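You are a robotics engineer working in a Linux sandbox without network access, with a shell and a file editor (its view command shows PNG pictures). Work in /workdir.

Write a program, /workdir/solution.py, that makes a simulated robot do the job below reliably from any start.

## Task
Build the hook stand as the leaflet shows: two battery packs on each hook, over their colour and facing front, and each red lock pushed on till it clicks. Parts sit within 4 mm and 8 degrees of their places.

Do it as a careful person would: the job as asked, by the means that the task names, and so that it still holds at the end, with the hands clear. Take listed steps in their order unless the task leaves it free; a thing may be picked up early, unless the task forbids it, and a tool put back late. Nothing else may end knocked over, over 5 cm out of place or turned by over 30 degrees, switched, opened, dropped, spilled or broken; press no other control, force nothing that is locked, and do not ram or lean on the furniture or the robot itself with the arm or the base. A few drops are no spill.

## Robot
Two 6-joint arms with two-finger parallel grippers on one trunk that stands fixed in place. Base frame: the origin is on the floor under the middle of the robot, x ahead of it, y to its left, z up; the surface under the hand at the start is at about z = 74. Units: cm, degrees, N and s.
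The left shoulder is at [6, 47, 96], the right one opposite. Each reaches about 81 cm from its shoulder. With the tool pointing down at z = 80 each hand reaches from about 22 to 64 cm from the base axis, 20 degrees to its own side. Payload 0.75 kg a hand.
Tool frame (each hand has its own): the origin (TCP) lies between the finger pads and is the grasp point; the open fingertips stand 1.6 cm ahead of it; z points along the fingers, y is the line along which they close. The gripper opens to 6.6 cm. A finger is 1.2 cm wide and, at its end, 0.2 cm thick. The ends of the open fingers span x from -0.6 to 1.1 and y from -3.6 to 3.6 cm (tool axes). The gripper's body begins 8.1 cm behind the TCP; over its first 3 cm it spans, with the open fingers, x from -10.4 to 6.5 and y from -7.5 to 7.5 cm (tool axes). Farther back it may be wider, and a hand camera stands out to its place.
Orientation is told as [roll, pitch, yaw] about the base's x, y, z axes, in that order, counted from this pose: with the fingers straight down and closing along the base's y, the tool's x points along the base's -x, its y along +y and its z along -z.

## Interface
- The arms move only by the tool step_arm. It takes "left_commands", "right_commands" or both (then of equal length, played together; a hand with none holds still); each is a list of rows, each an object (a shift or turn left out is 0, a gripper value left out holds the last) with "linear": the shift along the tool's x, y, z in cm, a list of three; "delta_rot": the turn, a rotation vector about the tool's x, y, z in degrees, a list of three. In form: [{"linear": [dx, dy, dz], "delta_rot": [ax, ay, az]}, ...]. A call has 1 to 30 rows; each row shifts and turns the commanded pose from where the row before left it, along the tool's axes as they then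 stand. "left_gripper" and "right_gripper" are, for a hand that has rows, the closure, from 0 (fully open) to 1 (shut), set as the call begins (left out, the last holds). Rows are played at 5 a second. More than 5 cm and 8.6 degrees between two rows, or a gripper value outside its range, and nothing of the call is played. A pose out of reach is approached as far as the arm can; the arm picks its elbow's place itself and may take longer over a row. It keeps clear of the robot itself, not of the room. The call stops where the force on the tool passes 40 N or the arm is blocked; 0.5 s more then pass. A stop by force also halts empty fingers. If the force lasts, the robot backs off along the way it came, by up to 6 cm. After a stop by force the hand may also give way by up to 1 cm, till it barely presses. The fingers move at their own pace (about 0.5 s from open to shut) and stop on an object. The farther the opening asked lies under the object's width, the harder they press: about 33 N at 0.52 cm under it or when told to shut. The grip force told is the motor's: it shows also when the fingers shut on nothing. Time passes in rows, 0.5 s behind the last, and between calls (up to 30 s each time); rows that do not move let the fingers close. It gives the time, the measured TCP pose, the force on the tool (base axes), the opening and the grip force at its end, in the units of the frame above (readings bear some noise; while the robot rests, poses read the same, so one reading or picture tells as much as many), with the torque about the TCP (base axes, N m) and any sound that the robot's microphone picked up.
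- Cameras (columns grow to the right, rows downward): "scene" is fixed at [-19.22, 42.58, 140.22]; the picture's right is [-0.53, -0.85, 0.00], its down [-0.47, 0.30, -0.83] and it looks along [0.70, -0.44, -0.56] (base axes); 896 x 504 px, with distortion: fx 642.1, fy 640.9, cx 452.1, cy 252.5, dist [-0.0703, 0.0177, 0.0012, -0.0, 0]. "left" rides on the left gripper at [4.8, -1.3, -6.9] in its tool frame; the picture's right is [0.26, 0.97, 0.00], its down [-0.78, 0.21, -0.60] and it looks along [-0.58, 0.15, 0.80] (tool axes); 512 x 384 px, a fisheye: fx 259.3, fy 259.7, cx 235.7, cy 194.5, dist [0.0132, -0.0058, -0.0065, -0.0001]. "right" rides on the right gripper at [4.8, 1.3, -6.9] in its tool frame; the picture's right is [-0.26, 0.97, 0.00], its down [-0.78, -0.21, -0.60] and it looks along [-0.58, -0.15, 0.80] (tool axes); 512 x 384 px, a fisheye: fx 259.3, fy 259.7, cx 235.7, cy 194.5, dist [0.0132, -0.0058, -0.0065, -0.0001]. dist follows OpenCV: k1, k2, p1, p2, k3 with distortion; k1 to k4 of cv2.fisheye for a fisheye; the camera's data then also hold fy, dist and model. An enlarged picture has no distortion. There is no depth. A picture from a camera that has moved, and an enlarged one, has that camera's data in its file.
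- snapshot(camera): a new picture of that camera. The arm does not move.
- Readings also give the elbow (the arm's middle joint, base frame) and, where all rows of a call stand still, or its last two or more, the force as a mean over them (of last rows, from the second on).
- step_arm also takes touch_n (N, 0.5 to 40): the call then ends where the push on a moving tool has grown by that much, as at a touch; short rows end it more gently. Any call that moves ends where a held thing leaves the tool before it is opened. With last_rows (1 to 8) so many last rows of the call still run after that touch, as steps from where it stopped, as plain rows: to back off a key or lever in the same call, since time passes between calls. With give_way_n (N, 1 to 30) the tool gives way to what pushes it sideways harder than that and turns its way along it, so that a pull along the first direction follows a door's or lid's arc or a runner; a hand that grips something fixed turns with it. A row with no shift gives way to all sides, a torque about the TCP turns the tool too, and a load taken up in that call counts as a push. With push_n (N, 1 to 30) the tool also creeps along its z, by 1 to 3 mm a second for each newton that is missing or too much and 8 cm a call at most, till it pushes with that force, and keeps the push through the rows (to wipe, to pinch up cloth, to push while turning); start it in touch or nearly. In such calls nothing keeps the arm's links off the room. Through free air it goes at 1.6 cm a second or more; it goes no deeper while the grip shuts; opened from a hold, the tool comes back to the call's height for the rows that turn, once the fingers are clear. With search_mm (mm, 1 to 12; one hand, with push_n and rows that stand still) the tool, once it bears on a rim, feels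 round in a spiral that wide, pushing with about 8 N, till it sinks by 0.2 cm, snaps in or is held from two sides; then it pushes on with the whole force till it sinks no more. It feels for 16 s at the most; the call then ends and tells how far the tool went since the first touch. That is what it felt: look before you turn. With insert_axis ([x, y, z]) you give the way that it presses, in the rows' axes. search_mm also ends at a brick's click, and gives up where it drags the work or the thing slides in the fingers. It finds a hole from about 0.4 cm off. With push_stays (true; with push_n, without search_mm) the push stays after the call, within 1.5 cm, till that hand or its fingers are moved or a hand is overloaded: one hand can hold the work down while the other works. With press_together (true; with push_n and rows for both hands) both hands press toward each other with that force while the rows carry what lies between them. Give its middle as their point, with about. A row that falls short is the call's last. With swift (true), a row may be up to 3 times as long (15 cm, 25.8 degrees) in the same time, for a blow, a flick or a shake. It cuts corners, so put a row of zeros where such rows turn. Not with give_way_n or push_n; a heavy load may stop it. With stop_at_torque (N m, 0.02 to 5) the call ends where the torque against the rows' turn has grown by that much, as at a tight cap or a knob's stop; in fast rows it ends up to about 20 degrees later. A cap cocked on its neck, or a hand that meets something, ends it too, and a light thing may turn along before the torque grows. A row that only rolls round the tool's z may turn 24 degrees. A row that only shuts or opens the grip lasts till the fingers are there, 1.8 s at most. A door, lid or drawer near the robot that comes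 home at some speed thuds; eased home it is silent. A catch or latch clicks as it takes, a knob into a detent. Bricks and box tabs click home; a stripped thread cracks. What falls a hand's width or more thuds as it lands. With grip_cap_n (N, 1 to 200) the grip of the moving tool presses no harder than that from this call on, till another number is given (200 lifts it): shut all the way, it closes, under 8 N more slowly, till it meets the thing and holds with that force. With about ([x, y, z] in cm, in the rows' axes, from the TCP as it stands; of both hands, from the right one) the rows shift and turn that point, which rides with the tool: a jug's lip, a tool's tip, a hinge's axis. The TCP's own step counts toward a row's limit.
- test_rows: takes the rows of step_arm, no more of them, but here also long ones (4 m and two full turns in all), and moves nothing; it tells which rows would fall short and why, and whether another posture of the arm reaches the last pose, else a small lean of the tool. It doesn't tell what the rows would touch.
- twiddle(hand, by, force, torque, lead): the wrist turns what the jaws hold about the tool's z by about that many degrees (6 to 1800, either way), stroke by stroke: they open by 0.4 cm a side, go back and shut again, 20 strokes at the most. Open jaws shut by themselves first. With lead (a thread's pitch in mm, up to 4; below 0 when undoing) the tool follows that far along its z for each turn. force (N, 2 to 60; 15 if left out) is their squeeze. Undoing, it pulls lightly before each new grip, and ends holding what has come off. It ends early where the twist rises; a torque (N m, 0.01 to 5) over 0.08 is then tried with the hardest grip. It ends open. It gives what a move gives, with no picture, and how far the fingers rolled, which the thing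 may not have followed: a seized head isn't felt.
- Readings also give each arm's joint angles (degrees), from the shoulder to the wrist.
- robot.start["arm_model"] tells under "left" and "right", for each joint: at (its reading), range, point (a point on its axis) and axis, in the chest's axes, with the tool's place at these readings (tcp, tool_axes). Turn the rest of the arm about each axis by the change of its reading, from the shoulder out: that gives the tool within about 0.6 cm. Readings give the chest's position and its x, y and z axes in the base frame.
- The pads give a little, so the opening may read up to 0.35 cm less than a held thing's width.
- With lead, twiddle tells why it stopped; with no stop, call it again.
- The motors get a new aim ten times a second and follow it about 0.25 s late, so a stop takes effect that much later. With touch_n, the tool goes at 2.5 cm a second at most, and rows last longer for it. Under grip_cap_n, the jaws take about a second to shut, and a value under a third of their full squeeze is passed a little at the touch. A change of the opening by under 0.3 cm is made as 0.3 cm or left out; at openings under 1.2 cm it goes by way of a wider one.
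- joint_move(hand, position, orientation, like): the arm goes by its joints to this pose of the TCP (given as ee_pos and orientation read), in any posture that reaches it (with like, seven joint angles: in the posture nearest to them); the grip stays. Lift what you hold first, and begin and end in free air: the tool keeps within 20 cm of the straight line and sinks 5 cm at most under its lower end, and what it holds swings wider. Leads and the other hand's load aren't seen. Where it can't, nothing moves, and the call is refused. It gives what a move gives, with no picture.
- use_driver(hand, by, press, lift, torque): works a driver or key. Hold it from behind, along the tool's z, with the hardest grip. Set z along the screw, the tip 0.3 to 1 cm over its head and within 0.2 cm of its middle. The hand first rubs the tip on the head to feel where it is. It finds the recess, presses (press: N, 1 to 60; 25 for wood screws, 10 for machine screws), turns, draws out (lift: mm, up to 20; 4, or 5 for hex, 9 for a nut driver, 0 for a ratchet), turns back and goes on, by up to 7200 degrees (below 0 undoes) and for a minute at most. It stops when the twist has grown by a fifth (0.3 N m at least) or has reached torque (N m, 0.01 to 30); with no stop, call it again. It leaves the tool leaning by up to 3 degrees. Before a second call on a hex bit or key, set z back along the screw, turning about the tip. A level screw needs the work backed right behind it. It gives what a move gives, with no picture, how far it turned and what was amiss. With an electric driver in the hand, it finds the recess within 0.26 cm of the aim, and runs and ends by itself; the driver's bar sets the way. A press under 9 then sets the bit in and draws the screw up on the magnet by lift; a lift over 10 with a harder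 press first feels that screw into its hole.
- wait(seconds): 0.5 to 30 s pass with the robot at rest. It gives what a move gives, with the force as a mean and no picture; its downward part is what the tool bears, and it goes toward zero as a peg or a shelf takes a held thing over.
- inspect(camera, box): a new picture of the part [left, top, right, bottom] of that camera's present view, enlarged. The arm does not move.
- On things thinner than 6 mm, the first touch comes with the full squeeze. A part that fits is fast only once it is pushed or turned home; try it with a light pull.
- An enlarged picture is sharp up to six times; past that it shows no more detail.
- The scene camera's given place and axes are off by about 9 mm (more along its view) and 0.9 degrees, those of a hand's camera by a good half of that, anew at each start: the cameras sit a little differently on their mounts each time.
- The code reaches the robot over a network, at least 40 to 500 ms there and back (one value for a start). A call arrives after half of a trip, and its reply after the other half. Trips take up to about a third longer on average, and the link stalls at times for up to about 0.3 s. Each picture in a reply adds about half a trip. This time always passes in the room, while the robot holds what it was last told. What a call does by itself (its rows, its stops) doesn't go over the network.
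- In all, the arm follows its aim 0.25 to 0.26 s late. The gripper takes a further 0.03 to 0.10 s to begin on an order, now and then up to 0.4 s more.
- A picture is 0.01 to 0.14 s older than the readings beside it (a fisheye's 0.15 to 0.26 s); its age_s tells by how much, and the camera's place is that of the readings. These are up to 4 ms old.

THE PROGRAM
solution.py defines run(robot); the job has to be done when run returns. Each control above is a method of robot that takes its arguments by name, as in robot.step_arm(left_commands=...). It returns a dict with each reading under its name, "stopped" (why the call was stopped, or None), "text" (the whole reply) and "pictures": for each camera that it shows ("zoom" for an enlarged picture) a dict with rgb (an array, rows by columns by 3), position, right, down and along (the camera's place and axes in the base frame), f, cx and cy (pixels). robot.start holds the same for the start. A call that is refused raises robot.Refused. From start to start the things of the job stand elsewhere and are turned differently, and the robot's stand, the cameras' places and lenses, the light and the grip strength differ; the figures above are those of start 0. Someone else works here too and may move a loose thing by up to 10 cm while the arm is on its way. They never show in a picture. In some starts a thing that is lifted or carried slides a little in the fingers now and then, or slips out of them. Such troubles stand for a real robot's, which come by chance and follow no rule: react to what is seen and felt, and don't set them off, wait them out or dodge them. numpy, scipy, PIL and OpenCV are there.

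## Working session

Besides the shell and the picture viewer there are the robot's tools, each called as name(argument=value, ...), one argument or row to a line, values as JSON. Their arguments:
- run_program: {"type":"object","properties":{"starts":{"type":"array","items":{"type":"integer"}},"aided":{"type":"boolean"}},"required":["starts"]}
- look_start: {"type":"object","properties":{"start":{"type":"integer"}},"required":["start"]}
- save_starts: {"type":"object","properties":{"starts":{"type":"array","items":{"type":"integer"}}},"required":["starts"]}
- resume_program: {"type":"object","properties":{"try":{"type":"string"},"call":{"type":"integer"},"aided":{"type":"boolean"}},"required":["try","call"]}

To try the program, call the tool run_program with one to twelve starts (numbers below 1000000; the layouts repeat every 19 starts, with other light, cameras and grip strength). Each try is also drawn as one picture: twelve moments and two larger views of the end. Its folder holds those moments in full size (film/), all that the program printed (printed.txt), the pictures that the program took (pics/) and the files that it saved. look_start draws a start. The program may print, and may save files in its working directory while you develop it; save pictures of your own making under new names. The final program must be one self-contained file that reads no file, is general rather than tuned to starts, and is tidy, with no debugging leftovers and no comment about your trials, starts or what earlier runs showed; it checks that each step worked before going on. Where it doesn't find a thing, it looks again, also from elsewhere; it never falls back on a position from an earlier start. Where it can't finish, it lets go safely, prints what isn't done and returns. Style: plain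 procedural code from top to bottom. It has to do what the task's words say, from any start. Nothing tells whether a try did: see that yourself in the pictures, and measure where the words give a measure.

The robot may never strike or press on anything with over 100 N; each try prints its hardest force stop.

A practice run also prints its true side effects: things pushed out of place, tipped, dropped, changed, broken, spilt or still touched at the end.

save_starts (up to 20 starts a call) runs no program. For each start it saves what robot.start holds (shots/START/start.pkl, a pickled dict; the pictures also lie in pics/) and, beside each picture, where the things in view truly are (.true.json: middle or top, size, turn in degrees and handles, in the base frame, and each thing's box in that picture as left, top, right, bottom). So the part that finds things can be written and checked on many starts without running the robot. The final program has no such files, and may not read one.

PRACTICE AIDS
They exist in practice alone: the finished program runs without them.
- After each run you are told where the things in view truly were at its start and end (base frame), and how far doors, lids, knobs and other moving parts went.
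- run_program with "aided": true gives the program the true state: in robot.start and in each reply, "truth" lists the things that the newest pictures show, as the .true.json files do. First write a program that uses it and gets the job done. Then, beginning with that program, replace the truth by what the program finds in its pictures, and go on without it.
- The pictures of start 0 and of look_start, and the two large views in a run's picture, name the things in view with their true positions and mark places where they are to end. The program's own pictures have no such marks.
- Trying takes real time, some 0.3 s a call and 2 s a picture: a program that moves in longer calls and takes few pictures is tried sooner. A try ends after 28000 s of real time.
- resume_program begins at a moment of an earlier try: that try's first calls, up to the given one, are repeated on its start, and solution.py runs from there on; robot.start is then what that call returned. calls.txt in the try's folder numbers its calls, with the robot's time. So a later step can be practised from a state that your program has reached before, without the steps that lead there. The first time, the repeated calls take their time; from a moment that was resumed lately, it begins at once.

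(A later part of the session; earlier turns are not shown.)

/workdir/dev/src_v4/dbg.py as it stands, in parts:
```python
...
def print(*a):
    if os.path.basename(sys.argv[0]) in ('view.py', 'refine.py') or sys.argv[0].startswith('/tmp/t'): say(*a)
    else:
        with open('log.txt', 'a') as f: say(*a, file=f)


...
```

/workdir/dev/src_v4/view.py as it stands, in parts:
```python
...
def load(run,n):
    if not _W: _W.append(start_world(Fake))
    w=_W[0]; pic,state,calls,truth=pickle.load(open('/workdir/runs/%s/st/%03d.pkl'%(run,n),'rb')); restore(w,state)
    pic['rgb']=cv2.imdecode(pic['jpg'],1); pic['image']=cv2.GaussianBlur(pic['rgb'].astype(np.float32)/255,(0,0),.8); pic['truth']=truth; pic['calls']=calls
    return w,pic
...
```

```bash
cd /workdir; for s in 9 8 75 3 1 43; do echo "=== $s"; grep -E "SETBACK|snap|search|review|jump|DARING" runs/024_start$s/log.txt | cut -c1-220; done
```

```text
=== 9
search crossbar [c28 p10 40s cpu5]
plan crossbar 12.6 r pt[0,8.3,2] z[0,-0.2,-1] y[1,0,0] > l pt[0,0,1.6] z[-1,0,0] y[0,0,1] @[38,-8,83] width 6.59 DARING 3.9 [c35 p14 58s cpu14]
SETBACK the crossbar is not where it was thought to be [c39 p16 65s cpu16] [6.59, 2.66]
search crossbar [c41 p17 68s cpu16]
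plan crossbar 10.8 r pt[0,-8.3,2] z[0,0.3,-0.9] y[1,0,0] > l pt[0,0,1.4] z[0,-0.7,-0.7] y[1,0,0] @[35,-8,82] width 2.66 DARING 1.7 [c47 p21 82s cpu24]
plan crossbar 7.0 r pt[0,-8.3,2] z[0,0.3,-0.9] y[1,0,0] > l pt[0,0,1.4] z[0,-0.7,-0.7] y[1,0,0] @[35,-8,82] width 0.97 DARING 1.7 [c63 p28 103s cpu25]
   jump stand p277 [-0.    0.    2.76  0.7   0.08  0.  ] 0.85
   jump stand p279 [-0.    0.    2.75  0.73  0.03  0.  ] 0.85
   [call 803 step_arm] ['heard: snap']
   [call 886 step_arm] ['heard: snap']
   [call 955 step_arm] ['heard: snap']
   jump lock 4 p491 [-0.47 -1.16  0.32  0.27 -0.    0.01] 0.96
=== 8
search crossbar [c28 p10 41s cpu5]
plan green pack 2 9.4 l pt[0,1.8,2.8] z[0,-0.7,-0.8] y[1,0,0] > r pt[0,0,0] z[1,0,-0.3] y[0,1,0] @[45,0,83] width 3.57 DARING 1.5 [c758 p389 1009s cpu132]
plan green pack 2 7.9 l pt[0,1.8,2.8] z[0,-0.7,-0.7] y[1,0,0] > r pt[0,0,-3.4] z[0.9,0,-0.5] y[0,1,0] @[46,0,84] width 0.21 DARING 1.5 [c776 p396 1039s cpu134]
   [call 889 step_arm] ['heard: snap']
   [call 952 step_arm] ['heard: snap']
   [call 1013 step_arm] ['heard: snap']
   [call 1078 step_arm] ['heard: snap']
review [('hook 1', np.float64(0.67), np.float64(0.04)), ('teal pack 1', np.float64(0.95), np.float64(0.07)), ('teal pack 2', np.float64(0.95), np.float64(0.04)), ('lock 1', np.float64(0.96), np.float64(0.08))]
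review [('hook 2', np.float64(0.76), np.float64(0.13)), ('orange pack 1', np.float64(0.91), np.float64(0.04)), ('orange pack 2', np.float64(0.96), np.float64(0.02)), ('lock 2', np.float64(0.98), np.float64(0.08))]
review [('hook 3', np.float64(0.77), np.float64(0.05)), ('purple pack 1', np.float64(0.94), np.float64(0.06)), ('purple pack 2', np.float64(0.94), np.float64(0.07)), ('lock 3', np.float64(0.95), np.float64(0.07))]
review [('hook 4', np.float64(0.75), np.float64(0.03)), ('green pack 1', np.float64(0.93), np.float64(0.06)), ('green pack 2', np.float64(0.49), np.float64(0.06)), ('lock 4', np.float64(0.97), np.float64(0.13))]
search green pack 2 [c1102 p534 1517s cpu185]
review [('hook 1', np.float64(0.7), np.float64(0.04)), ('teal pack 1', np.float64(0.94), np.float64(0.07)), ('teal pack 2', np.float64(0.94), np.float64(0.04)), ('lock 1', np.float64(0.97), np.float64(0.07))]
review [('hook 2', np.float64(0.76), np.float64(0.13)), ('orange pack 1', np.float64(0.96), np.float64(0.04)), ('orange pack 2', np.float64(0.95), np.float64(0.02)), ('lock 2', np.float64(0.96), np.float64(0.08))]
review [('hook 3', np.float64(0.77), np.float64(0.05)), ('purple pack 1', np.float64(0.93), np.float64(0.06)), ('purple pack 2', np.float64(0.92), np.float64(0.07)), ('lock 3', np.float64(0.95), np.float64(0.07))]
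review [('hook 4', np.float64(0.75), np.float64(0.04)), ('green pack 1', np.float64(0.95), np.float64(0.07)), ('green pack 2', np.float64(0.98), np.float64(0.28)), ('lock 4', np.float64(0.98), np.float64(0.13))]
=== 75
search crossbar [c28 p10 39s cpu5]
plan green pack 2 9.3 l pt[0,1.8,2.8] z[0,-0.7,-0.7] y[1,0,0] > r pt[0,0,0] z[1,0,-0.3] y[0,1,0] @[52,-7,82] width 6.54 DARING 1.4 [c683 p362 1028s cpu128]
SETBACK the green pack 2 jams [c700 p367 1055s cpu129] [3.54, 6.59]
search green pack 2 [c704 p370 1061s cpu130]
plan green pack 2 9.4 l pt[0,1.8,2.8] z[0,-0.6,-0.8] y[1,0,0] > r pt[0,0,0] z[1,0,-0.3] y[0,1,0] @[52,-7,82] width 3.54 DARING 1.6 [c711 p374 1079s cpu137]
SETBACK the green pack 2 jams [c727 p379 1101s cpu138] [3.57, 6.59]
search green pack 2 [c731 p382 1106s cpu139]
plan green pack 2 9.6 l pt[0,1.8,2.8] z[0,-0.6,-0.8] y[1,0,0] > r pt[0,0,0] z[1,0,-0.3] y[0,1,0] @[52,-7,82] width 3.57 DARING 1.9 [c737 p386 1121s cpu146]
SETBACK the green pack 2 jams [c753 p391 1144s cpu147] [3.58, 6.59]
search green pack 2 [c757 p394 1151s cpu149]
plan green pack 2 9.6 l pt[0,1.8,2.8] z[0,-0.7,-0.8] y[1,0,0] > r pt[0,0,-3.4] z[0.9,0,-0.5] y[0,1,0] @[52,-7,84] width 3.58 DARING 1.7 [c764 p398 1166s cpu156]
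SETBACK the green pack 2 jams [c780 p403 1188s cpu157] [3.54, 6.59]
search green pack 2 [c784 p406 1195s cpu159]
plan green pack 2 9.6 l pt[0,1.8,2.8] z[0,-0.8,-0.6] y[1,0,0] > r pt[0,0,-3.4] z[0.9,0,-0.5] y[0,1,0] @[52,-7,84] width 3.54 DARING 1.5 [c791 p410 1211s cpu166]
SETBACK the green pack 2 jams [c807 p415 1232s cpu168] [3.5, 6.59]
search green pack 2 [c811 p418 1238s cpu169]
plan green pack 2 9.8 l pt[0,1.8,2.8] z[0,-0.6,-0.8] y[1,0,0] > r pt[0,0,0] z[1,0,-0.3] y[0,1,0] @[52,-7,82] width 3.50 DARING 1.9 [c818 p422 1254s cpu175]
plan green pack 2 7.5 l pt[0,1.8,2.8] z[0,-0.6,-0.8] y[1,0,0] > r pt[0,0,0] z[1,0,-0.3] y[0,1,0] @[52,-7,82] width 0.19 DARING 1.9 [c834 p429 1274s cpu177]
SETBACK no hand can take the lock 1 to its place [c916 p469 1390s cpu188] [2.78, 3.73]
search lock 1 [c919 p472 1394s cpu188]
   [call 1002 step_arm] ['heard: snap']
SETBACK no hand can take the lock 2 to its place [c1032 p517 1598s cpu209] [5.09, 5.33]
search lock 2 [c1035 p520 1602s cpu209]
   jump stand p523 [ 0.01 -0.02  0.05 -0.01  0.03 -0.01] 0.98
   jump hook 2 p544 [-1.75  1.38  1.1   0.11  0.38 -0.22] 0.85
   jump hook 2 p547 [-1.27  0.76  1.24  0.07  0.21 -0.14] 0.87
   [call 1114 step_arm] ['heard: snap']
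   [call 1174 step_arm] ['heard: snap']
   [call 1237 step_arm] ['heard: snap']
review [('hook 1', np.float64(0.77), np.float64(0.07)), ('teal pack 1', np.float64(0.97), np.float64(0.09)), ('teal pack 2', np.float64(0.97), np.float64(0.14)), ('lock 1', np.float64(0.98), np.float64(0.07))]
review [('hook 2', np.float64(0.78), np.float64(0.11)), ('orange pack 1', np.float64(0.96), np.float64(0.14)), ('orange pack 2', np.float64(0.97), np.float64(0.14)), ('lock 2', np.float64(0.98), np.float64(0.08))]
review [('hook 3', np.float64(0.78), np.float64(0.06)), ('purple pack 1', np.float64(0.96), np.float64(0.08)), ('purple pack 2', np.float64(0.96), np.float64(0.07)), ('lock 3', np.float64(0.98), np.float64(0.1))]
review [('hook 4', np.float64(0.78), np.float64(0.04)), ('green pack 1', np.float64(0.93), np.float64(0.14)), ('green pack 2', np.float64(0.94), np.float64(0.06)), ('lock 4', np.float64(0.98), np.float64(0.1))]
=== 3
search crossbar [c28 p10 38s cpu5]
   jump stand p19 [-0.   -0.01 -0.16 -0.2  -0.02 -0.03] 0.93
SETBACK the right arm stopped: stopped in row 6 (right hand): the held thing left the tool; the commanded pose is now the measured one [c48 p19 63s cpu11] [6.57, 0.0]
search crossbar [c51 p20 67s cpu11]
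   jump stand p29 [-0.01 -0.01 -0.15 -0.18 -0.   -0.04] 0.80
   jump crossbar p47 [ 0.03  0.24 -0.31  0.02  0.01 -0.62] 0.91
SETBACK the left arm stopped: stopped in row 4 (left hand): the held thing left the tool; the commanded pose is now the measured one [c419 p210 582s cpu93] [0.0, 3.72]
search purple pack 1 [c424 p213 588s cpu94]
SETBACK the left arm stopped: stopped in row 13 (left hand): the held thing left the tool; the commanded pose is now the measured one [c448 p224 625s cpu101] [0.0, 3.72]
search purple pack 1 [c453 p227 631s cpu102]
   jump stand p283 [-0.03 -0.01  0.08 -0.21 -0.01 -0.02] 0.76
   jump stand p288 [-0.01  0.02 -0.13  0.12  0.03 -0.03] 0.91
   jump teal pack 2 p316 [-0.08  1.54  0.34 -0.14 -0.03 -0.99] 0.94
   jump orange pack 2 p362 [ 0.37  0.15  0.32 -0.06  0.2  -0.44] 0.95
   jump stand p378 [ 0.02 -0.07 -1.49 -0.39 -0.03  0.04] 0.92
   jump stand p470 [ 0.27 -0.31  0.21 -0.2  -0.69  0.41] 0.86
   [call 917 step_arm] ['heard: snap']
   [call 976 step_arm] ['heard: snap']
   jump stand p520 [ 0.24  0.03  0.1   0.08  0.35 -0.13] 0.99
   [call 1041 step_arm] ['heard: snap']
   [call 1104 step_arm] ['heard: snap']
review [('hook 1', np.float64(0.74), np.float64(0.06)), ('teal pack 1', np.float64(0.97), np.float64(0.08)), ('teal pack 2', np.float64(0.96), np.float64(0.08)), ('lock 1', np.float64(0.98), np.float64(0.09))]
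review [('hook 2', np.float64(0.73), np.float64(0.14)), ('orange pack 1', np.float64(0.92), np.float64(0.07)), ('orange pack 2', np.float64(0.91), np.float64(0.13)), ('lock 2', np.float64(0.97), np.float64(0.09))]
review [('hook 3', np.float64(0.66), np.float64(0.16)), ('purple pack 1', np.float64(0.98), np.float64(0.09)), ('purple pack 2', np.float64(0.92), np.float64(0.06)), ('lock 3', np.float64(0.96), np.float64(0.11))]
review [('hook 4', np.float64(0.7), np.float64(0.15)), ('green pack 1', np.float64(0.93), np.float64(0.15)), ('green pack 2', np.float64(0.95), np.float64(0.05)), ('lock 4', np.float64(0.99), np.float64(0.09))]
=== 1
search crossbar [c28 p10 41s cpu5]
   [call 768 step_arm] ['heard: snap']
   [call 849 step_arm] ['heard: snap']
   [call 932 step_arm] ['heard: snap']
SETBACK the lock 4 is not where it was thought to be [c946 p478 1469s cpu203] [5.07, 3.51]
search lock 4 [c950 p481 1477s cpu204]
SETBACK the lock 4 does not go onto the hook 4 [c1008 p513 1570s cpu216] [5.07, 1.68]
search lock 4 [c1013 p516 1580s cpu217]
   jump hook 4 p526 [-1.1   0.1   0.63  0.04  0.05  0.03] 0.73
   [call 1060 step_arm] ['heard: snap']
review [('hook 1', np.float64(0.71), np.float64(0.1)), ('teal pack 1', np.float64(0.97), np.float64(0.05)), ('teal pack 2', np.float64(0.97), np.float64(0.09)), ('lock 1', np.float64(0.98), np.float64(0.05))]
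review [('hook 2', np.float64(0.75), np.float64(0.1)), ('orange pack 1', np.float64(0.97), np.float64(0.03)), ('orange pack 2', np.float64(0.97), np.float64(0.1)), ('lock 2', np.float64(0.99), np.float64(0.06))]
review [('hook 3', np.float64(0.7), np.float64(0.09)), ('purple pack 1', np.float64(0.96), np.float64(0.04)), ('purple pack 2', np.float64(0.94), np.float64(0.18)), ('lock 3', np.float64(0.99), np.float64(0.06))]
review [('hook 4', np.float64(0.74), np.float64(0.15)), ('green pack 1', np.float64(0.98), np.float64(0.12)), ('green pack 2', np.float64(0.94), np.float64(0.12)), ('lock 4', np.float64(0.98), np.float64(0.05))]
=== 43
search crossbar [c28 p10 42s cpu5]
   jump hook 3 p121 [ 1.38 -9.58  0.2  -0.28 -0.06  0.7 ] 0.84
SETBACK the right arm cannot go straight there [c249 p123 364s cpu50] [3.69, 0.28]
search hook 3 [c254 p125 379s cpu51]
   jump teal pack 1 p212 [ 0.05  0.05  0.   -0.    0.01 -0.31] 0.93
SETBACK the left arm stopped: stopped in row 13 (left hand): the held thing left the tool; the commanded pose is now the measured one [c460 p227 718s cpu96] [0.0, 3.66]
search orange pack 1 [c466 p230 724s cpu97]
plan orange pack 1 14.9 l pt[0,0,-3.4] z[-1,0,0] y[0,1,0] > r pt[0,1.8,2.8] z[0,0.5,-0.9] y[1,0,0] @[46,-7,85] > l pt[0,0,0] z[1,0,-0.3] y[0,1,0] @[40,5,83] width 1.71 DARING 1.5 [c472 p234 744s cpu109]
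   jump stand p257 [-0.04 -0.02 -0.21 -0.22  0.03  0.01] 0.92
   jump stand p260 [-0.03 -0.03  0.2   0.11 -0.04 -0.04] 0.98
   jump purple pack 1 p289 [-0.12  0.34  0.23 -0.06  0.01 -0.87] 0.98
SETBACK the left arm stopped: stopped in row 6 (left hand): the held thing left the tool; the commanded pose is now the measured one [c627 p316 996s cpu148] [0.0, 3.6]
search green pack 1 [c632 p319 1002s cpu149]
   jump stand p320 [-0.01 -0.01 -0.07 -0.04 -0.02  0.  ] 0.94
SETBACK the left arm stopped: stopped in row 8 (left hand): the held thing left the tool; the commanded pose is now the measured one [c656 p330 1042s cpu157] [0.03, 3.6]
search green pack 1 [c661 p333 1048s cpu157]
   jump purple pack 2 p439 [-0.02 -0.51  0.14  0.06  0.01 -0.97] 0.97
   [call 1037 step_arm] ['heard: snap']
   [call 1120 step_arm] ['heard: snap']
   jump stand p567 [-0.    0.   -0.5  -0.12 -0.07  0.  ] 0.98
   [call 1183 step_arm] ['heard: snap']
   jump hook 4 p599 [ 0.49  1.6   0.27  0.   -0.04  0.03] 0.80
   jump hook 4 p605 [-0.65 -0.75 -0.01 -0.03  0.01  0.12] 0.80
   [call 1245 step_arm] ['heard: snap']
review [('hook 1', np.float64(0.72), np.float64(0.06)), ('teal pack 1', np.float64(0.93), np.float64(0.05)), ('teal pack 2', np.float64(0.94), np.float64(0.03)), ('lock 1', np.float64(0.97), np.float64(0.05))]
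review [('hook 2', np.float64(0.8), np.float64(0.05)), ('orange pack 1', np.float64(0.95), np.float64(0.09)), ('orange pack 2', np.float64(0.92), np.float64(0.09)), ('lock 2', np.float64(0.98), np.float64(0.04))]
review [('hook 3', np.float64(0.78), np.float64(0.12)), ('purple pack 1', np.float64(0.97), np.float64(0.04)), ('purple pack 2', np.float64(0.92), np.float64(0.08)), ('lock 3', np.float64(0.98), np.float64(0.04))]
review [('hook 4', np.float64(0.75), np.float64(0.13)), ('green pack 1', np.float64(0.97), np.float64(0.04)), ('green pack 2', np.float64(0.94), np.float64(0.1)), ('lock 4', np.float64(0.98), np.float64(0.09))]
```

View /workdir/runs/024_start1/film.png

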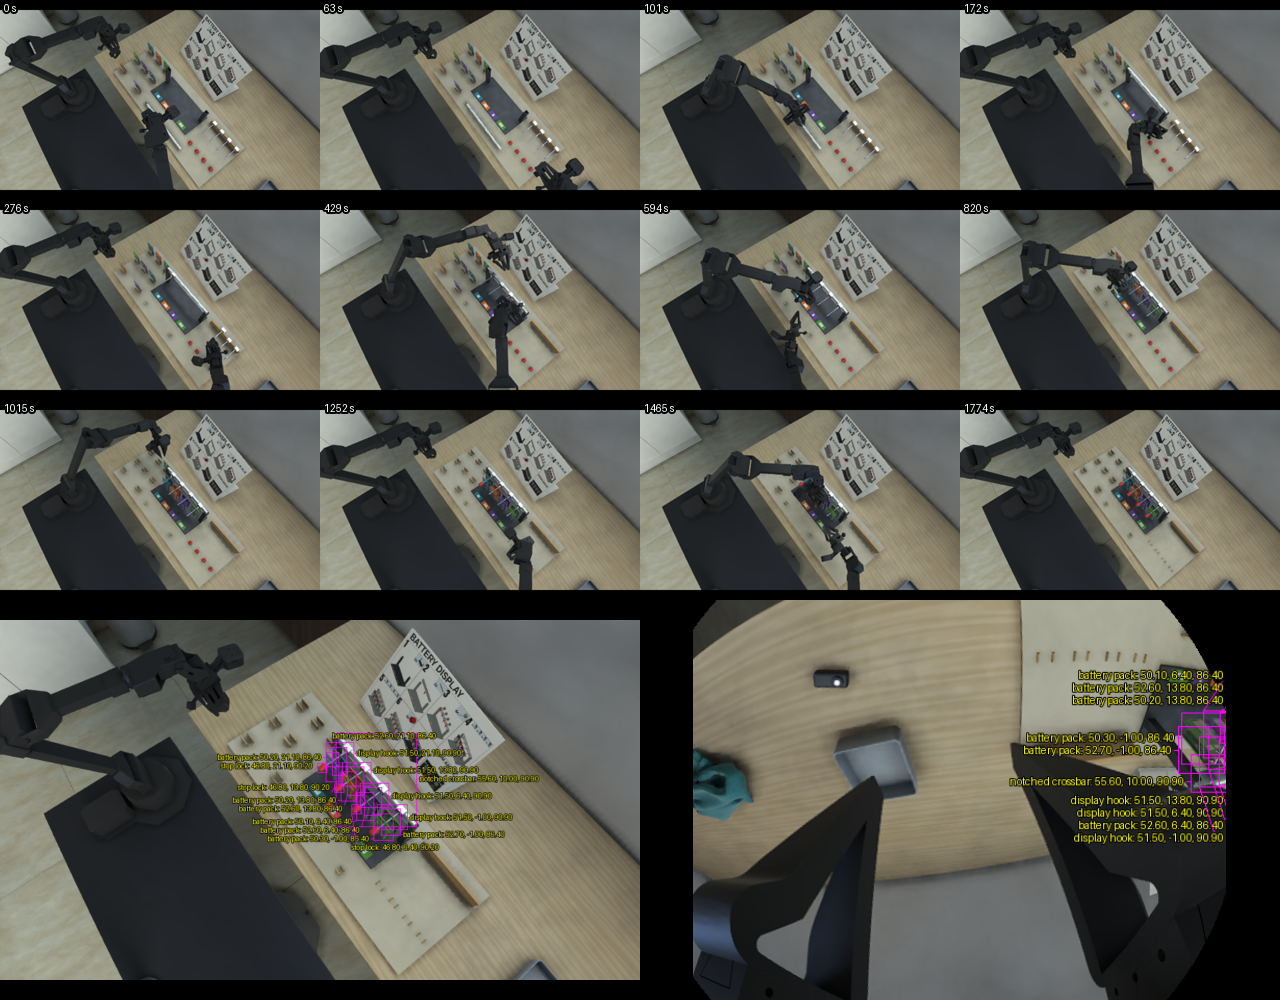

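```bash
cd /workdir; cat > /tmp/t30.py <<'E'
import pickle,glob,sys
for run in sys.argv[1:]:
    fs=sorted(glob.glob('runs/%s/st/*.pkl'%run))
    for f in (fs[0],fs[-1]):
        small,state,calls,truth=pickle.load(open(f,'rb'))
        for t in truth:
            if 'lock' in t['name'] or 'cross' in t['name']: print(run,f[-7:],{k:v for k,v in t.items() if k not in('box','handles','boxes')})
E
python /tmp/t30.py 024_start1 024_start43 024_start3 | cut -c1-330; ls runs/024_start1 | grep -v ck_
```

```text
024_start1 001.pkl {'name': 'notched crossbar', 'centre': [35.8, 4.4, 76.3], 'size': [32.2, 1.0, 3.1], 'yaw': -90.0, 'tilt': 0, 'foot_top_z': [74.8, 77.9]}
024_start1 001.pkl {'name': 'stop lock', 'centre': [42.3, -12.2, 75.7], 'size': [1.8, 1.8, 2.0], 'yaw': -90.0, 'tilt': 90, 'foot_top_z': [74.6, 76.8]}
024_start1 001.pkl {'name': 'stop lock', 'centre': [42.3, -18.0, 75.7], 'size': [1.8, 1.8, 2.0], 'yaw': -90.0, 'tilt': 90, 'foot_top_z': [74.6, 76.8]}
024_start1 001.pkl {'name': 'stop lock', 'centre': [42.3, -23.8, 75.7], 'size': [1.8, 1.8, 2.0], 'yaw': -90.0, 'tilt': 90, 'foot_top_z': [74.6, 76.8]}
024_start1 548.pkl {'name': 'notched crossbar', 'centre': [55.6, 10.0, 90.9], 'size': [32.2, 1.0, 3.1], 'yaw': -90.0, 'tilt': 2, 'foot_top_z': [89.3, 92.4]}
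024_start1 548.pkl {'name': 'stop lock', 'centre': [46.8, 21.1, 90.2], 'size': [1.8, 1.8, 2.0], 'yaw': 90.0, 'tilt': 90, 'foot_top_z': [89.1, 91.3]}
024_start1 548.pkl {'name': 'stop lock', 'centre': [46.8, 13.8, 90.2], 'size': [1.8, 1.8, 2.0], 'yaw': 90.0, 'tilt': 90, 'foot_top_z': [89.2, 91.2]}
024_start1 548.pkl {'name': 'stop lock', 'centre': [46.8, 6.4, 90.2], 'size': [1.8, 1.8, 2.0], 'yaw': 90.0, 'tilt': 90, 'foot_top_z': [89.0, 91.5]}
024_start43 001.pkl {'name': 'notched crossbar', 'centre': [40.8, 5.0, 76.3], 'size': [32.2, 1.0, 3.1], 'yaw': -90.0, 'tilt': 0, 'foot_top_z': [74.8, 77.9]}
024_start43 001.pkl {'name': 'stop lock', 'centre': [47.3, -17.2, 75.7], 'size': [1.8, 1.8, 2.0], 'yaw': -90.0, 'tilt': 90, 'foot_top_z': [74.6, 76.8]}
024_start43 001.pkl {'name': 'stop lock', 'centre': [47.3, -23.0, 75.7], 'size': [1.8, 1.8, 2.0], 'yaw': -90.0, 'tilt': 90, 'foot_top_z': [74.6, 76.8]}
024_start43 001.pkl {'name': 'stop lock', 'centre': [47.3, -28.8, 75.7], 'size': [1.8, 1.8, 2.0], 'yaw': -90.0, 'tilt': 90, 'foot_top_z': [74.6, 76.8]}
024_start43 624.pkl {'name': 'notched crossbar', 'centre': [60.6, 5.0, 90.9], 'size': [32.2, 1.0, 3.1], 'yaw': -90.0, 'tilt': 2, 'foot_top_z': [89.3, 92.4]}
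024_start43 624.pkl {'name': 'stop lock', 'centre': [51.8, 16.1, 90.2], 'size': [1.8, 1.8, 2.0], 'yaw': 87.0, 'tilt': 90, 'foot_top_z': [89.2, 91.2]}
024_start43 624.pkl {'name': 'stop lock', 'centre': [51.8, 8.7, 90.2], 'size': [1.8, 1.8, 2.0], 'yaw': 90.0, 'tilt': 90, 'foot_top_z': [89.2, 91.2]}
024_start43 624.pkl {'name': 'stop lock', 'centre': [51.8, 1.4, 90.2], 'size': [1.8, 1.8, 2.0], 'yaw': -90.0, 'tilt': 90, 'foot_top_z': [89.2, 91.2]}
024_start3 001.pkl {'name': 'notched crossbar', 'centre': [38.7, -15.8, 76.3], 'size': [32.2, 1.0, 3.1], 'yaw': 93.0, 'tilt': 0, 'foot_top_z': [74.8, 77.9]}
024_start3 001.pkl {'name': 'stop lock', 'centre': [47.3, -27.2, 75.7], 'size': [1.8, 1.8, 2.0], 'yaw': -90.0, 'tilt': 90, 'foot_top_z': [74.6, 76.8]}
024_start3 001.pkl {'name': 'stop lock', 'centre': [47.3, -33.0, 75.7], 'size': [1.8, 1.8, 2.0], 'yaw': -90.0, 'tilt': 90, 'foot_top_z': [74.6, 76.8]}
024_start3 001.pkl {'name': 'stop lock', 'centre': [47.3, -38.8, 75.7], 'size': [1.8, 1.8, 2.0], 'yaw': -90.0, 'tilt': 90, 'foot_top_z': [74.6, 76.8]}
024_start3 555.pkl {'name': 'notched crossbar', 'centre': [60.6, -4.8, 90.9], 'size': [32.2, 1.0, 3.1], 'yaw': 90.0, 'tilt': 2, 'foot_top_z': [89.3, 92.4]}
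024_start3 555.pkl {'name': 'stop lock', 'centre': [51.8, 6.2, 90.2], 'size': [1.8, 1.8, 2.0], 'yaw': 90.0, 'tilt': 90, 'foot_top_z': [88.9, 91.5]}
024_start3 555.pkl {'name': 'stop lock', 'centre': [51.8, -1.0, 90.2], 'size': [1.8, 1.8, 2.0], 'yaw': -90.0, 'tilt': 90, 'foot_top_z': [89.2, 91.2]}
024_start3 555.pkl {'name': 'stop lock', 'centre': [51.8, -8.4, 90.2], 'size': [1.8, 1.8, 2.0], 'yaw': -90.0, 'tilt': 90, 'foot_top_z': [89.2, 91.3]}
calls.txt
events.pkl
film
film.png
fits.txt
log.txt
pics
plays.pkl
printed.txt
solution.py
st
start.pkl
```

```bash
cd /workdir; cat src/f_fit.py
```

```text
# ---------------------------------------------------------------- mounting parts

# For each kind of part: the points that must be in place, the axes across its way in, the step of that way at
# which it has entered, what to photograph (from its place), and its play there or how it settles when let go.
MOUNTING = {
    'bar': ([(0, -16, 0), (0, 16, 0)], [0, 1], 2, box(span(1), span(17), (0, 7)), (0.05, 0.7, 0.1, 0.04, 0.07, 0.03)),
    'hook': ([(0, -1.2, -2), (0, 1.2, -2)], [0, 1], 4, box((-6, 3), span(4), (-3, 5)), (0.3, 0.5, 1.2, 0.02, 0.08, 0.03)),
    'pack': ([(0, 0, HOLE_MIDDLE)], [1, 2], 2, box((-6.5, 4), span(5), (-3, 7)), (2, 3, 3, 0.15, 0.1, 0.1)),
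    'lock': ([(1, 0, 0)], [1, 2], 2, box((-3, 5), span(3.5), span(3.5)), (2, 2, 2, 0.1, 0.1, 0.1))}


def steps_of_job():
    """For each part, in the leaflet's order: what it is mounted on, and its pose there."""
    hooks = ['hook %d' % (k + 1) for k in range(4)]
    steps = {'crossbar': ('stand', pose((0, 0, BAR_SEAT)))}
    steps.update({hook: ('crossbar', pose((0, y, NOTCH_FLOOR))) for hook, y in zip(hooks, LABELS.values())})
    for turn, x in ((1, -3.05), (2, -5.45)):
        steps.update({'%s pack %d' % (colour, turn): (hook, PEG @ pose((x, 0, -HANG_POINT))) for hook, colour in zip(hooks, LABELS)})
    steps.update({hook.replace('hook', 'lock'): (hook, PEG @ pose((PEG_TIP + 0.08, 0, 0))) for hook in hooks})
    return steps


STEPS = steps_of_job()


def kind_of(w, name):
    return w['nodes'][name]['kind']['name']


def way_in(w, name):
    """A part's poses, in its base's frame, from clear of its place, by the mouth, to home."""
    goal = STEPS[name][1]
    tip, up = PEG_TIP - goal[0, 3], HANG_POINT - HOLE_MIDDLE
    return goal @ pose({
        'bar': [(0, 0, 3.6), (0, 0, 2.5), (0, 0, 1.3), (0, 0, -0.1)],
        'hook': [(-0.3, 0, 3.6), (-0.3, 0, 2.7), (-0.3, 0, 2.05), (0.1, 0, 2.05), (0, 0, 1), (0, 0, -0.1)],
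        'pack': [(tip - 1.5, 0, up), (tip - 0.45, 0, up), (tip + 1, 0, up), (0, 0, up), (0, 0, 0.08)],
        'lock': [(-2.6, 0, 0), (-1.5, 0, 0), (-0.4, 0, 0), (0, 0, 0)]}[kind_of(w, name)])


def distance_from_home(w, name):
    """How far the part's key points and middle are from their places; 20 degrees count as 1 cm."""
    (base, goal), node = STEPS[name], w['nodes'][name]
    points = MOUNTING[kind_of(w, name)][0] + [node['shape']['points'].mean(0)]
    goals = goal @ node['kind']['symmetries']
    turns = norm(twist(inv(goals) @ where(w, name, base))[:, :3] * [len(goals) < 3, 1, 1], axis=1)
    return min(max(norm(misses(w, name, base, G, points), axis=1).max(), turn / 20) for G, turn in zip(goals, turns))


def is_done(w, name):
    node = w['nodes'][name]
    in_place = node['parent'] == STEPS[name][0] and not node.get('lost') and distance_from_home(w, name) < 0.33
    return in_place and (kind_of(w, name) != 'lock' or node.get('clicked', False))


def is_engaged(w, name):
    """Whether the part is far enough into its seat, or onto its peg, to stay there."""
    (base, goal), kind = STEPS[name], kind_of(w, name)
    keys = np.array(MOUNTING[kind][0], float)
    if kind in ('pack', 'lock'):
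        x, y, z = carry(inv(PEG) @ where(w, name, base), keys)[0]
        return PEG_TIP - 0.1 < x < 0 and np.hypot(y, z) < 0.9
    goals = goal @ w['nodes'][name]['kind']['symmetries']
    return any((np.abs(misses(w, name, base, G, keys)) < [0.5, 0.5, 1.6]).all() for G in goals)


def seat(w, name, within=0.3):
    """A bar, hook or lock that is about in its place is taken to sit there, within its play."""
    if name in STEPS and kind_of(w, name) != 'pack' and distance_from_home(w, name) < within:
        put(w, name, *STEPS[name], MOUNTING[kind_of(w, name)][4])


def hand_bodies(w, hand, T):
    """A gripper that lets its part go at the tool pose T and backs off."""
    return [body for tool in (T, backed_off(T)) for body in gripper_bodies(hand, tool, opening_for(w['nodes'][hand]['grasp']))]


def watch(w, name):
    """Posts the free hand where it sees the held part meet its base; returns the cameras to use."""
    hand, base = w['nodes'][name]['parent'], STEPS[name][0]
    keys, way = np.array(MOUNTING[kind_of(w, name)][0], float), way_in(w, name)
    points = np.vstack([points_of(w, name, base), carry(where(w, base) @ way[1], keys)])
    near = [norm(points[:, None] - carry(T, keys), axis=2).min(1) < 2 for T in (where(w, name), where(w, base) @ way[2])]
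    points = points[near[0] | near[1]]
    unlike = [view_of(w, hand, points), 0.8 * view_of(w, 'scene', points)]
    unlike += [np.array([0, 1, 0]), np.array([0, 0, 1])] if kind_of(w, name) == 'bar' else []
    busy = hand_bodies(w, hand, tool_for(w, name, base, way[-1]))
    return (hand, OTHER[hand], 'scene') if aim_camera(w, OTHER[hand], points, unlike, busy) else (hand, 'scene')


def check(w, name, eyes, slid=0.0):
    """Looks at a held part together with its base.  A hold in which the part has turned far is not trusted."""
    (base, goal), node = STEPS[name], w['nodes'][name]
    may_have_slid(w, name, slid)
    confirm(w, eyes, name, base, points=carry(where(w, base) @ goal, MOUNTING[kind_of(w, name)][3]))
    grasp = w['nodes'][node['parent']]['grasp']
    if norm(twist(grasp['tool'] @ node['T'])[:3]) > 17:
        grasp['cost'] += 3
        raise Setback('the %s has turned in the fingers' % name)


def front_votes(name, T, views):
    """Above zero if the pack at this pose shows lettering on its front or the white barcode on its back; below, if not."""
    votes, colour = 0, TINTS[MATERIALS.index(name.split()[0]), :2]
    for picture, camera, bodies in views:
        facing = unit((T - camera)[:3, 3]) @ T[:3, 0]
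        band, card = (carry(T, box(-0.125 * np.sign(facing), y, z)) for y, z in
                      ((np.linspace(-2.2, 2.2, 23), np.linspace(1.75, 2.45, 5)), ((-2.4, -2, -1.6, 1.6, 2, 2.4), (3.7, 4, 4.3))))
        at = [project(picture, carry(inv(camera), points))[None] for points in (band, card)]
        on_band, on_card = (tint(pixels(picture['image'], some))[0, :, :2] @ colour / (colour @ colour) for some in at)
        in_view = ((at[0] > 0) & (at[0] < picture['image'].shape[1::-1])).all() and share_seen(scenery(bodies), camera[:3, 3], band) > 0.9
        if in_view and np.median(on_card) > 0.45:
            most_colour = np.percentile(on_band.reshape(23, 5).mean(1), 90) / np.median(on_card)
            votes += facing * abs(facing) * np.clip((most_colour - 0.38) / 0.1, -1, 1)
    return votes


def check_front(w, name):
    """Makes sure that a held pack which has been out of sight is not back to front."""
    hand, T = w['nodes'][name]['parent'], where(w, name)
    band = carry(T, box(0, np.linspace(-2.2, 2.2, 5), (1.8, 2.4)))
    eyes = [hand, 'scene'] + [OTHER[hand]] * aim_camera(w, OTHER[hand], band, T[:3, 1:3].T)
    pictures = [take_picture(w, eye, points_of(w, name)) for eye in eyes]
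    may_have_slid(w, name)
    seen = observe(w, pictures, [name]).get(name, 0) > 0.6
    others = [body for body in all_bodies(w) if body[0] != name]
    views = [(picture, where(w, picture['camera']), others) for picture in pictures]
    print('front votes', [round(float(front_votes(name, where(w, name), [v])), 2) for v in views], stamp())
    if seen and front_votes(name, where(w, name), views) < -0.15:
        rename_frame(w, name, spin('z', 180))
        raise Setback('the %s is back to front' % name)


def enter(w, name, eyes):
    """Lines the held part up with the mouth of its place and moves it in a little way.

    A lock that will not go on is taken to have its hole at the other end.
    """
    hand, base, way = w['nodes'][name]['parent'], STEPS[name][0], way_in(w, name)
    keys, across, inside = MOUNTING[kind_of(w, name)][:3]
    is_lock = kind_of(w, name) == 'lock'
    for _ in range(2 if is_lock and w['nodes'][name].get('either way round') else 4):
        settle(w, hand, tool_for(w, name, base, way[0]), within=0.3)
        for _ in range(2):
            check(w, name, eyes)
            for _ in range(4):
                off = np.abs(misses(w, name, base, way[1], keys)).max(0)
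                if off[across].max() < 0.1 and off.max() < 0.25:
                    break
                go_straight(w, hand, tool_for(w, name, base, way[1]), step=0.7, pace=1.0)
        for stop in way[2:inside + 1]:
            ease(w, hand, tool_for(w, name, base, stop))
        check(w, name, eyes, 1.0)
        print('entered', misses(w, name, base, way[inside], keys).ravel())
        if np.abs(misses(w, name, base, way[inside], keys)).max() < 0.45:
            return
    if is_lock:
        rename_frame(w, name, spin('z', 180))
    raise Setback('the %s does not go onto the %s' % (name, base))


def go_home(w, name, eyes, stops):
    """Eases the held part along the rest of its way."""
    hand, base, keys = w['nodes'][name]['parent'], STEPS[name][0], MOUNTING[kind_of(w, name)][0]
    for stop in stops[:-1]:
        ease(w, hand, tool_for(w, name, base, stop))
        check(w, name, eyes, 0.5)
    for _ in range(3):
        ease(w, hand, tool_for(w, name, base, stops[-1]))
        check(w, name, eyes, 0.5)
        print('placed', twist(inv(STEPS[name][1]) @ where(w, name, base)))
        off = np.abs(misses(w, name, base, stops[-1], keys)).max()
        if off < 0.25 or off > 0.5 and kind_of(w, name) == 'hook':
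            break
    if off > 0.5:
        raise Setback('the %s does not go home' % name)


def back_out(w, name):
    """Draws the held part gently off its base; True if it has come clear."""
    hand = w['nodes'][name]['parent']
    outside, mouth = (where(w, STEPS[name][0]) @ way_in(w, name)[:2])[:, :3, 3]
    out = unit(outside - mouth)
    return ease(w, hand, pose(out * max((outside - where(w, name)[:3, 3]) @ out, 0)) @ where(w, hand), within=0.7)


def click(w, name):
    """Pushes a held lock on, harder and harder till it snaps, while the other hand holds the stand down.

    Returns how far the hand rose, which may have lifted the hook.
    """
    hand, base = w['nodes'][name]['parent'], STEPS[name][0]
    spots = sorted(box(-10, np.arange(-15, 16, 3), 0.6), key=lambda spot: abs(spot[1] - 0.6 * where(w, name, 'stand')[1, 3]))
    w['nodes'][hand]['grasp']['cost'] += 3
    helper, poses = fingertip_hold(w, 'stand', spots, [OTHER[hand]], hand_bodies(w, hand, where(w, hand)))
    bear_down(w, 'stand', helper, poses, (10, 20, 28))
    try:
        rise = push(w, hand, where(w, base)[:3, 0], [5] if w['snaps'] else np.arange(5, 31, 2.5), 1.2, (0, 0, -0.2))[2]
        relax(w, hand)
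        w['nodes'][name]['clicked'] = w['snaps'] > 0 or not back_out(w, name)
    finally:
        lift_off(w, helper)
        loosen(w, 'stand', (0, 0, 0.7, 0.2, 0.2, 0))
    if not w['nodes'][name]['clicked']:
        raise Setback('the %s does not click' % name)
    return rise


def tamp(w, name):
    """Presses a bar or a hook that has stuck on its way down into its seat."""
    spots = [(0, 0, 0.28)] if kind_of(w, name) == 'hook' else box(0, (0, 7.4, -7.4), 3.1)
    for hand in SIDE:
        rest(w, hand)
    hand, poses = fingertip_hold(w, name, spots, list(SIDE))
    bear_down(w, name, hand, poses, (4, 8, 12, 15))
    lift_off(w, hand)
    seat(w, name, np.inf)
    loosen(w, name, (0, 0, 0, 0, 0, 0.3))
    confirm(w, (hand, 'scene'), name)
    print('tamped', name, twist(inv(STEPS[name][1]) @ where(w, name, STEPS[name][0])))
    rest(w, hand)
    if not is_done(w, name):
        raise Setback('the %s does not go home' % name)


def mount(w, name):
    """Takes a part to its place on its base, by sight and by touch, and checks that it stays there."""
    base, kind, way = STEPS[name][0], kind_of(w, name), way_in(w, name)
    keys, _, inside, _, play_there = MOUNTING[kind]
    on_base, rise = w['nodes'][name]['parent'] == base, 0
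    if on_base:
        hand, grasp = grasp_in_place(w, name, where(w, base) @ way[-2:])
        rest(w, OTHER[hand])
        grip(w, hand, name, grasp)
    else:
        hand = fetch(w, name, where(w, base) @ way)
        rest(w, OTHER[hand])
        travel(w, hand, tool_for(w, name, base, way[0] @ inv(way[1]) @ way[0]))
        if kind == 'pack' and w['nodes'][name].get('either way round'):
            check_front(w, name)
    seat(w, base)
    eyes = watch(w, name)
    w['snaps'], w['nodes'][name]['clicked'] = 0, False
    try:
        check(w, name, eyes, 1.0)
        if not on_base:
            enter(w, name, eyes)
        go_home(w, name, eyes, way[-2:] if on_base else way[inside + 1:])
        if kind == 'lock':
            rise = click(w, name)
    except Setback:
        stays = kind in ('bar', 'hook') and is_engaged(w, name)
        if still_holds(w, hand) and (stays or not back_out(w, name)):
            let_go(w, hand, name, base)
        raise
    relax(w, hand)
    let_go(w, hand, name, base)
    loosen(w, name, play_there, keys[0] if kind == 'pack' else (0, 0, 0))
    seat(w, name, np.inf if kind == 'lock' else 0.3)
    loosen(w, base, (0, 0, 0, 0, 0, max(rise, 0)))
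    support = look(w, (hand, 'scene') if kind == 'lock' else eyes, name, base) or 0
    print('final', twist(inv(STEPS[name][1]) @ where(w, name, base)), '%.2f' % support)
    if support < 0.6 or not is_done(w, name):
        raise Setback('the %s does not sit right' % name)
    if rise > 0.3:
        tamp(w, base)
```

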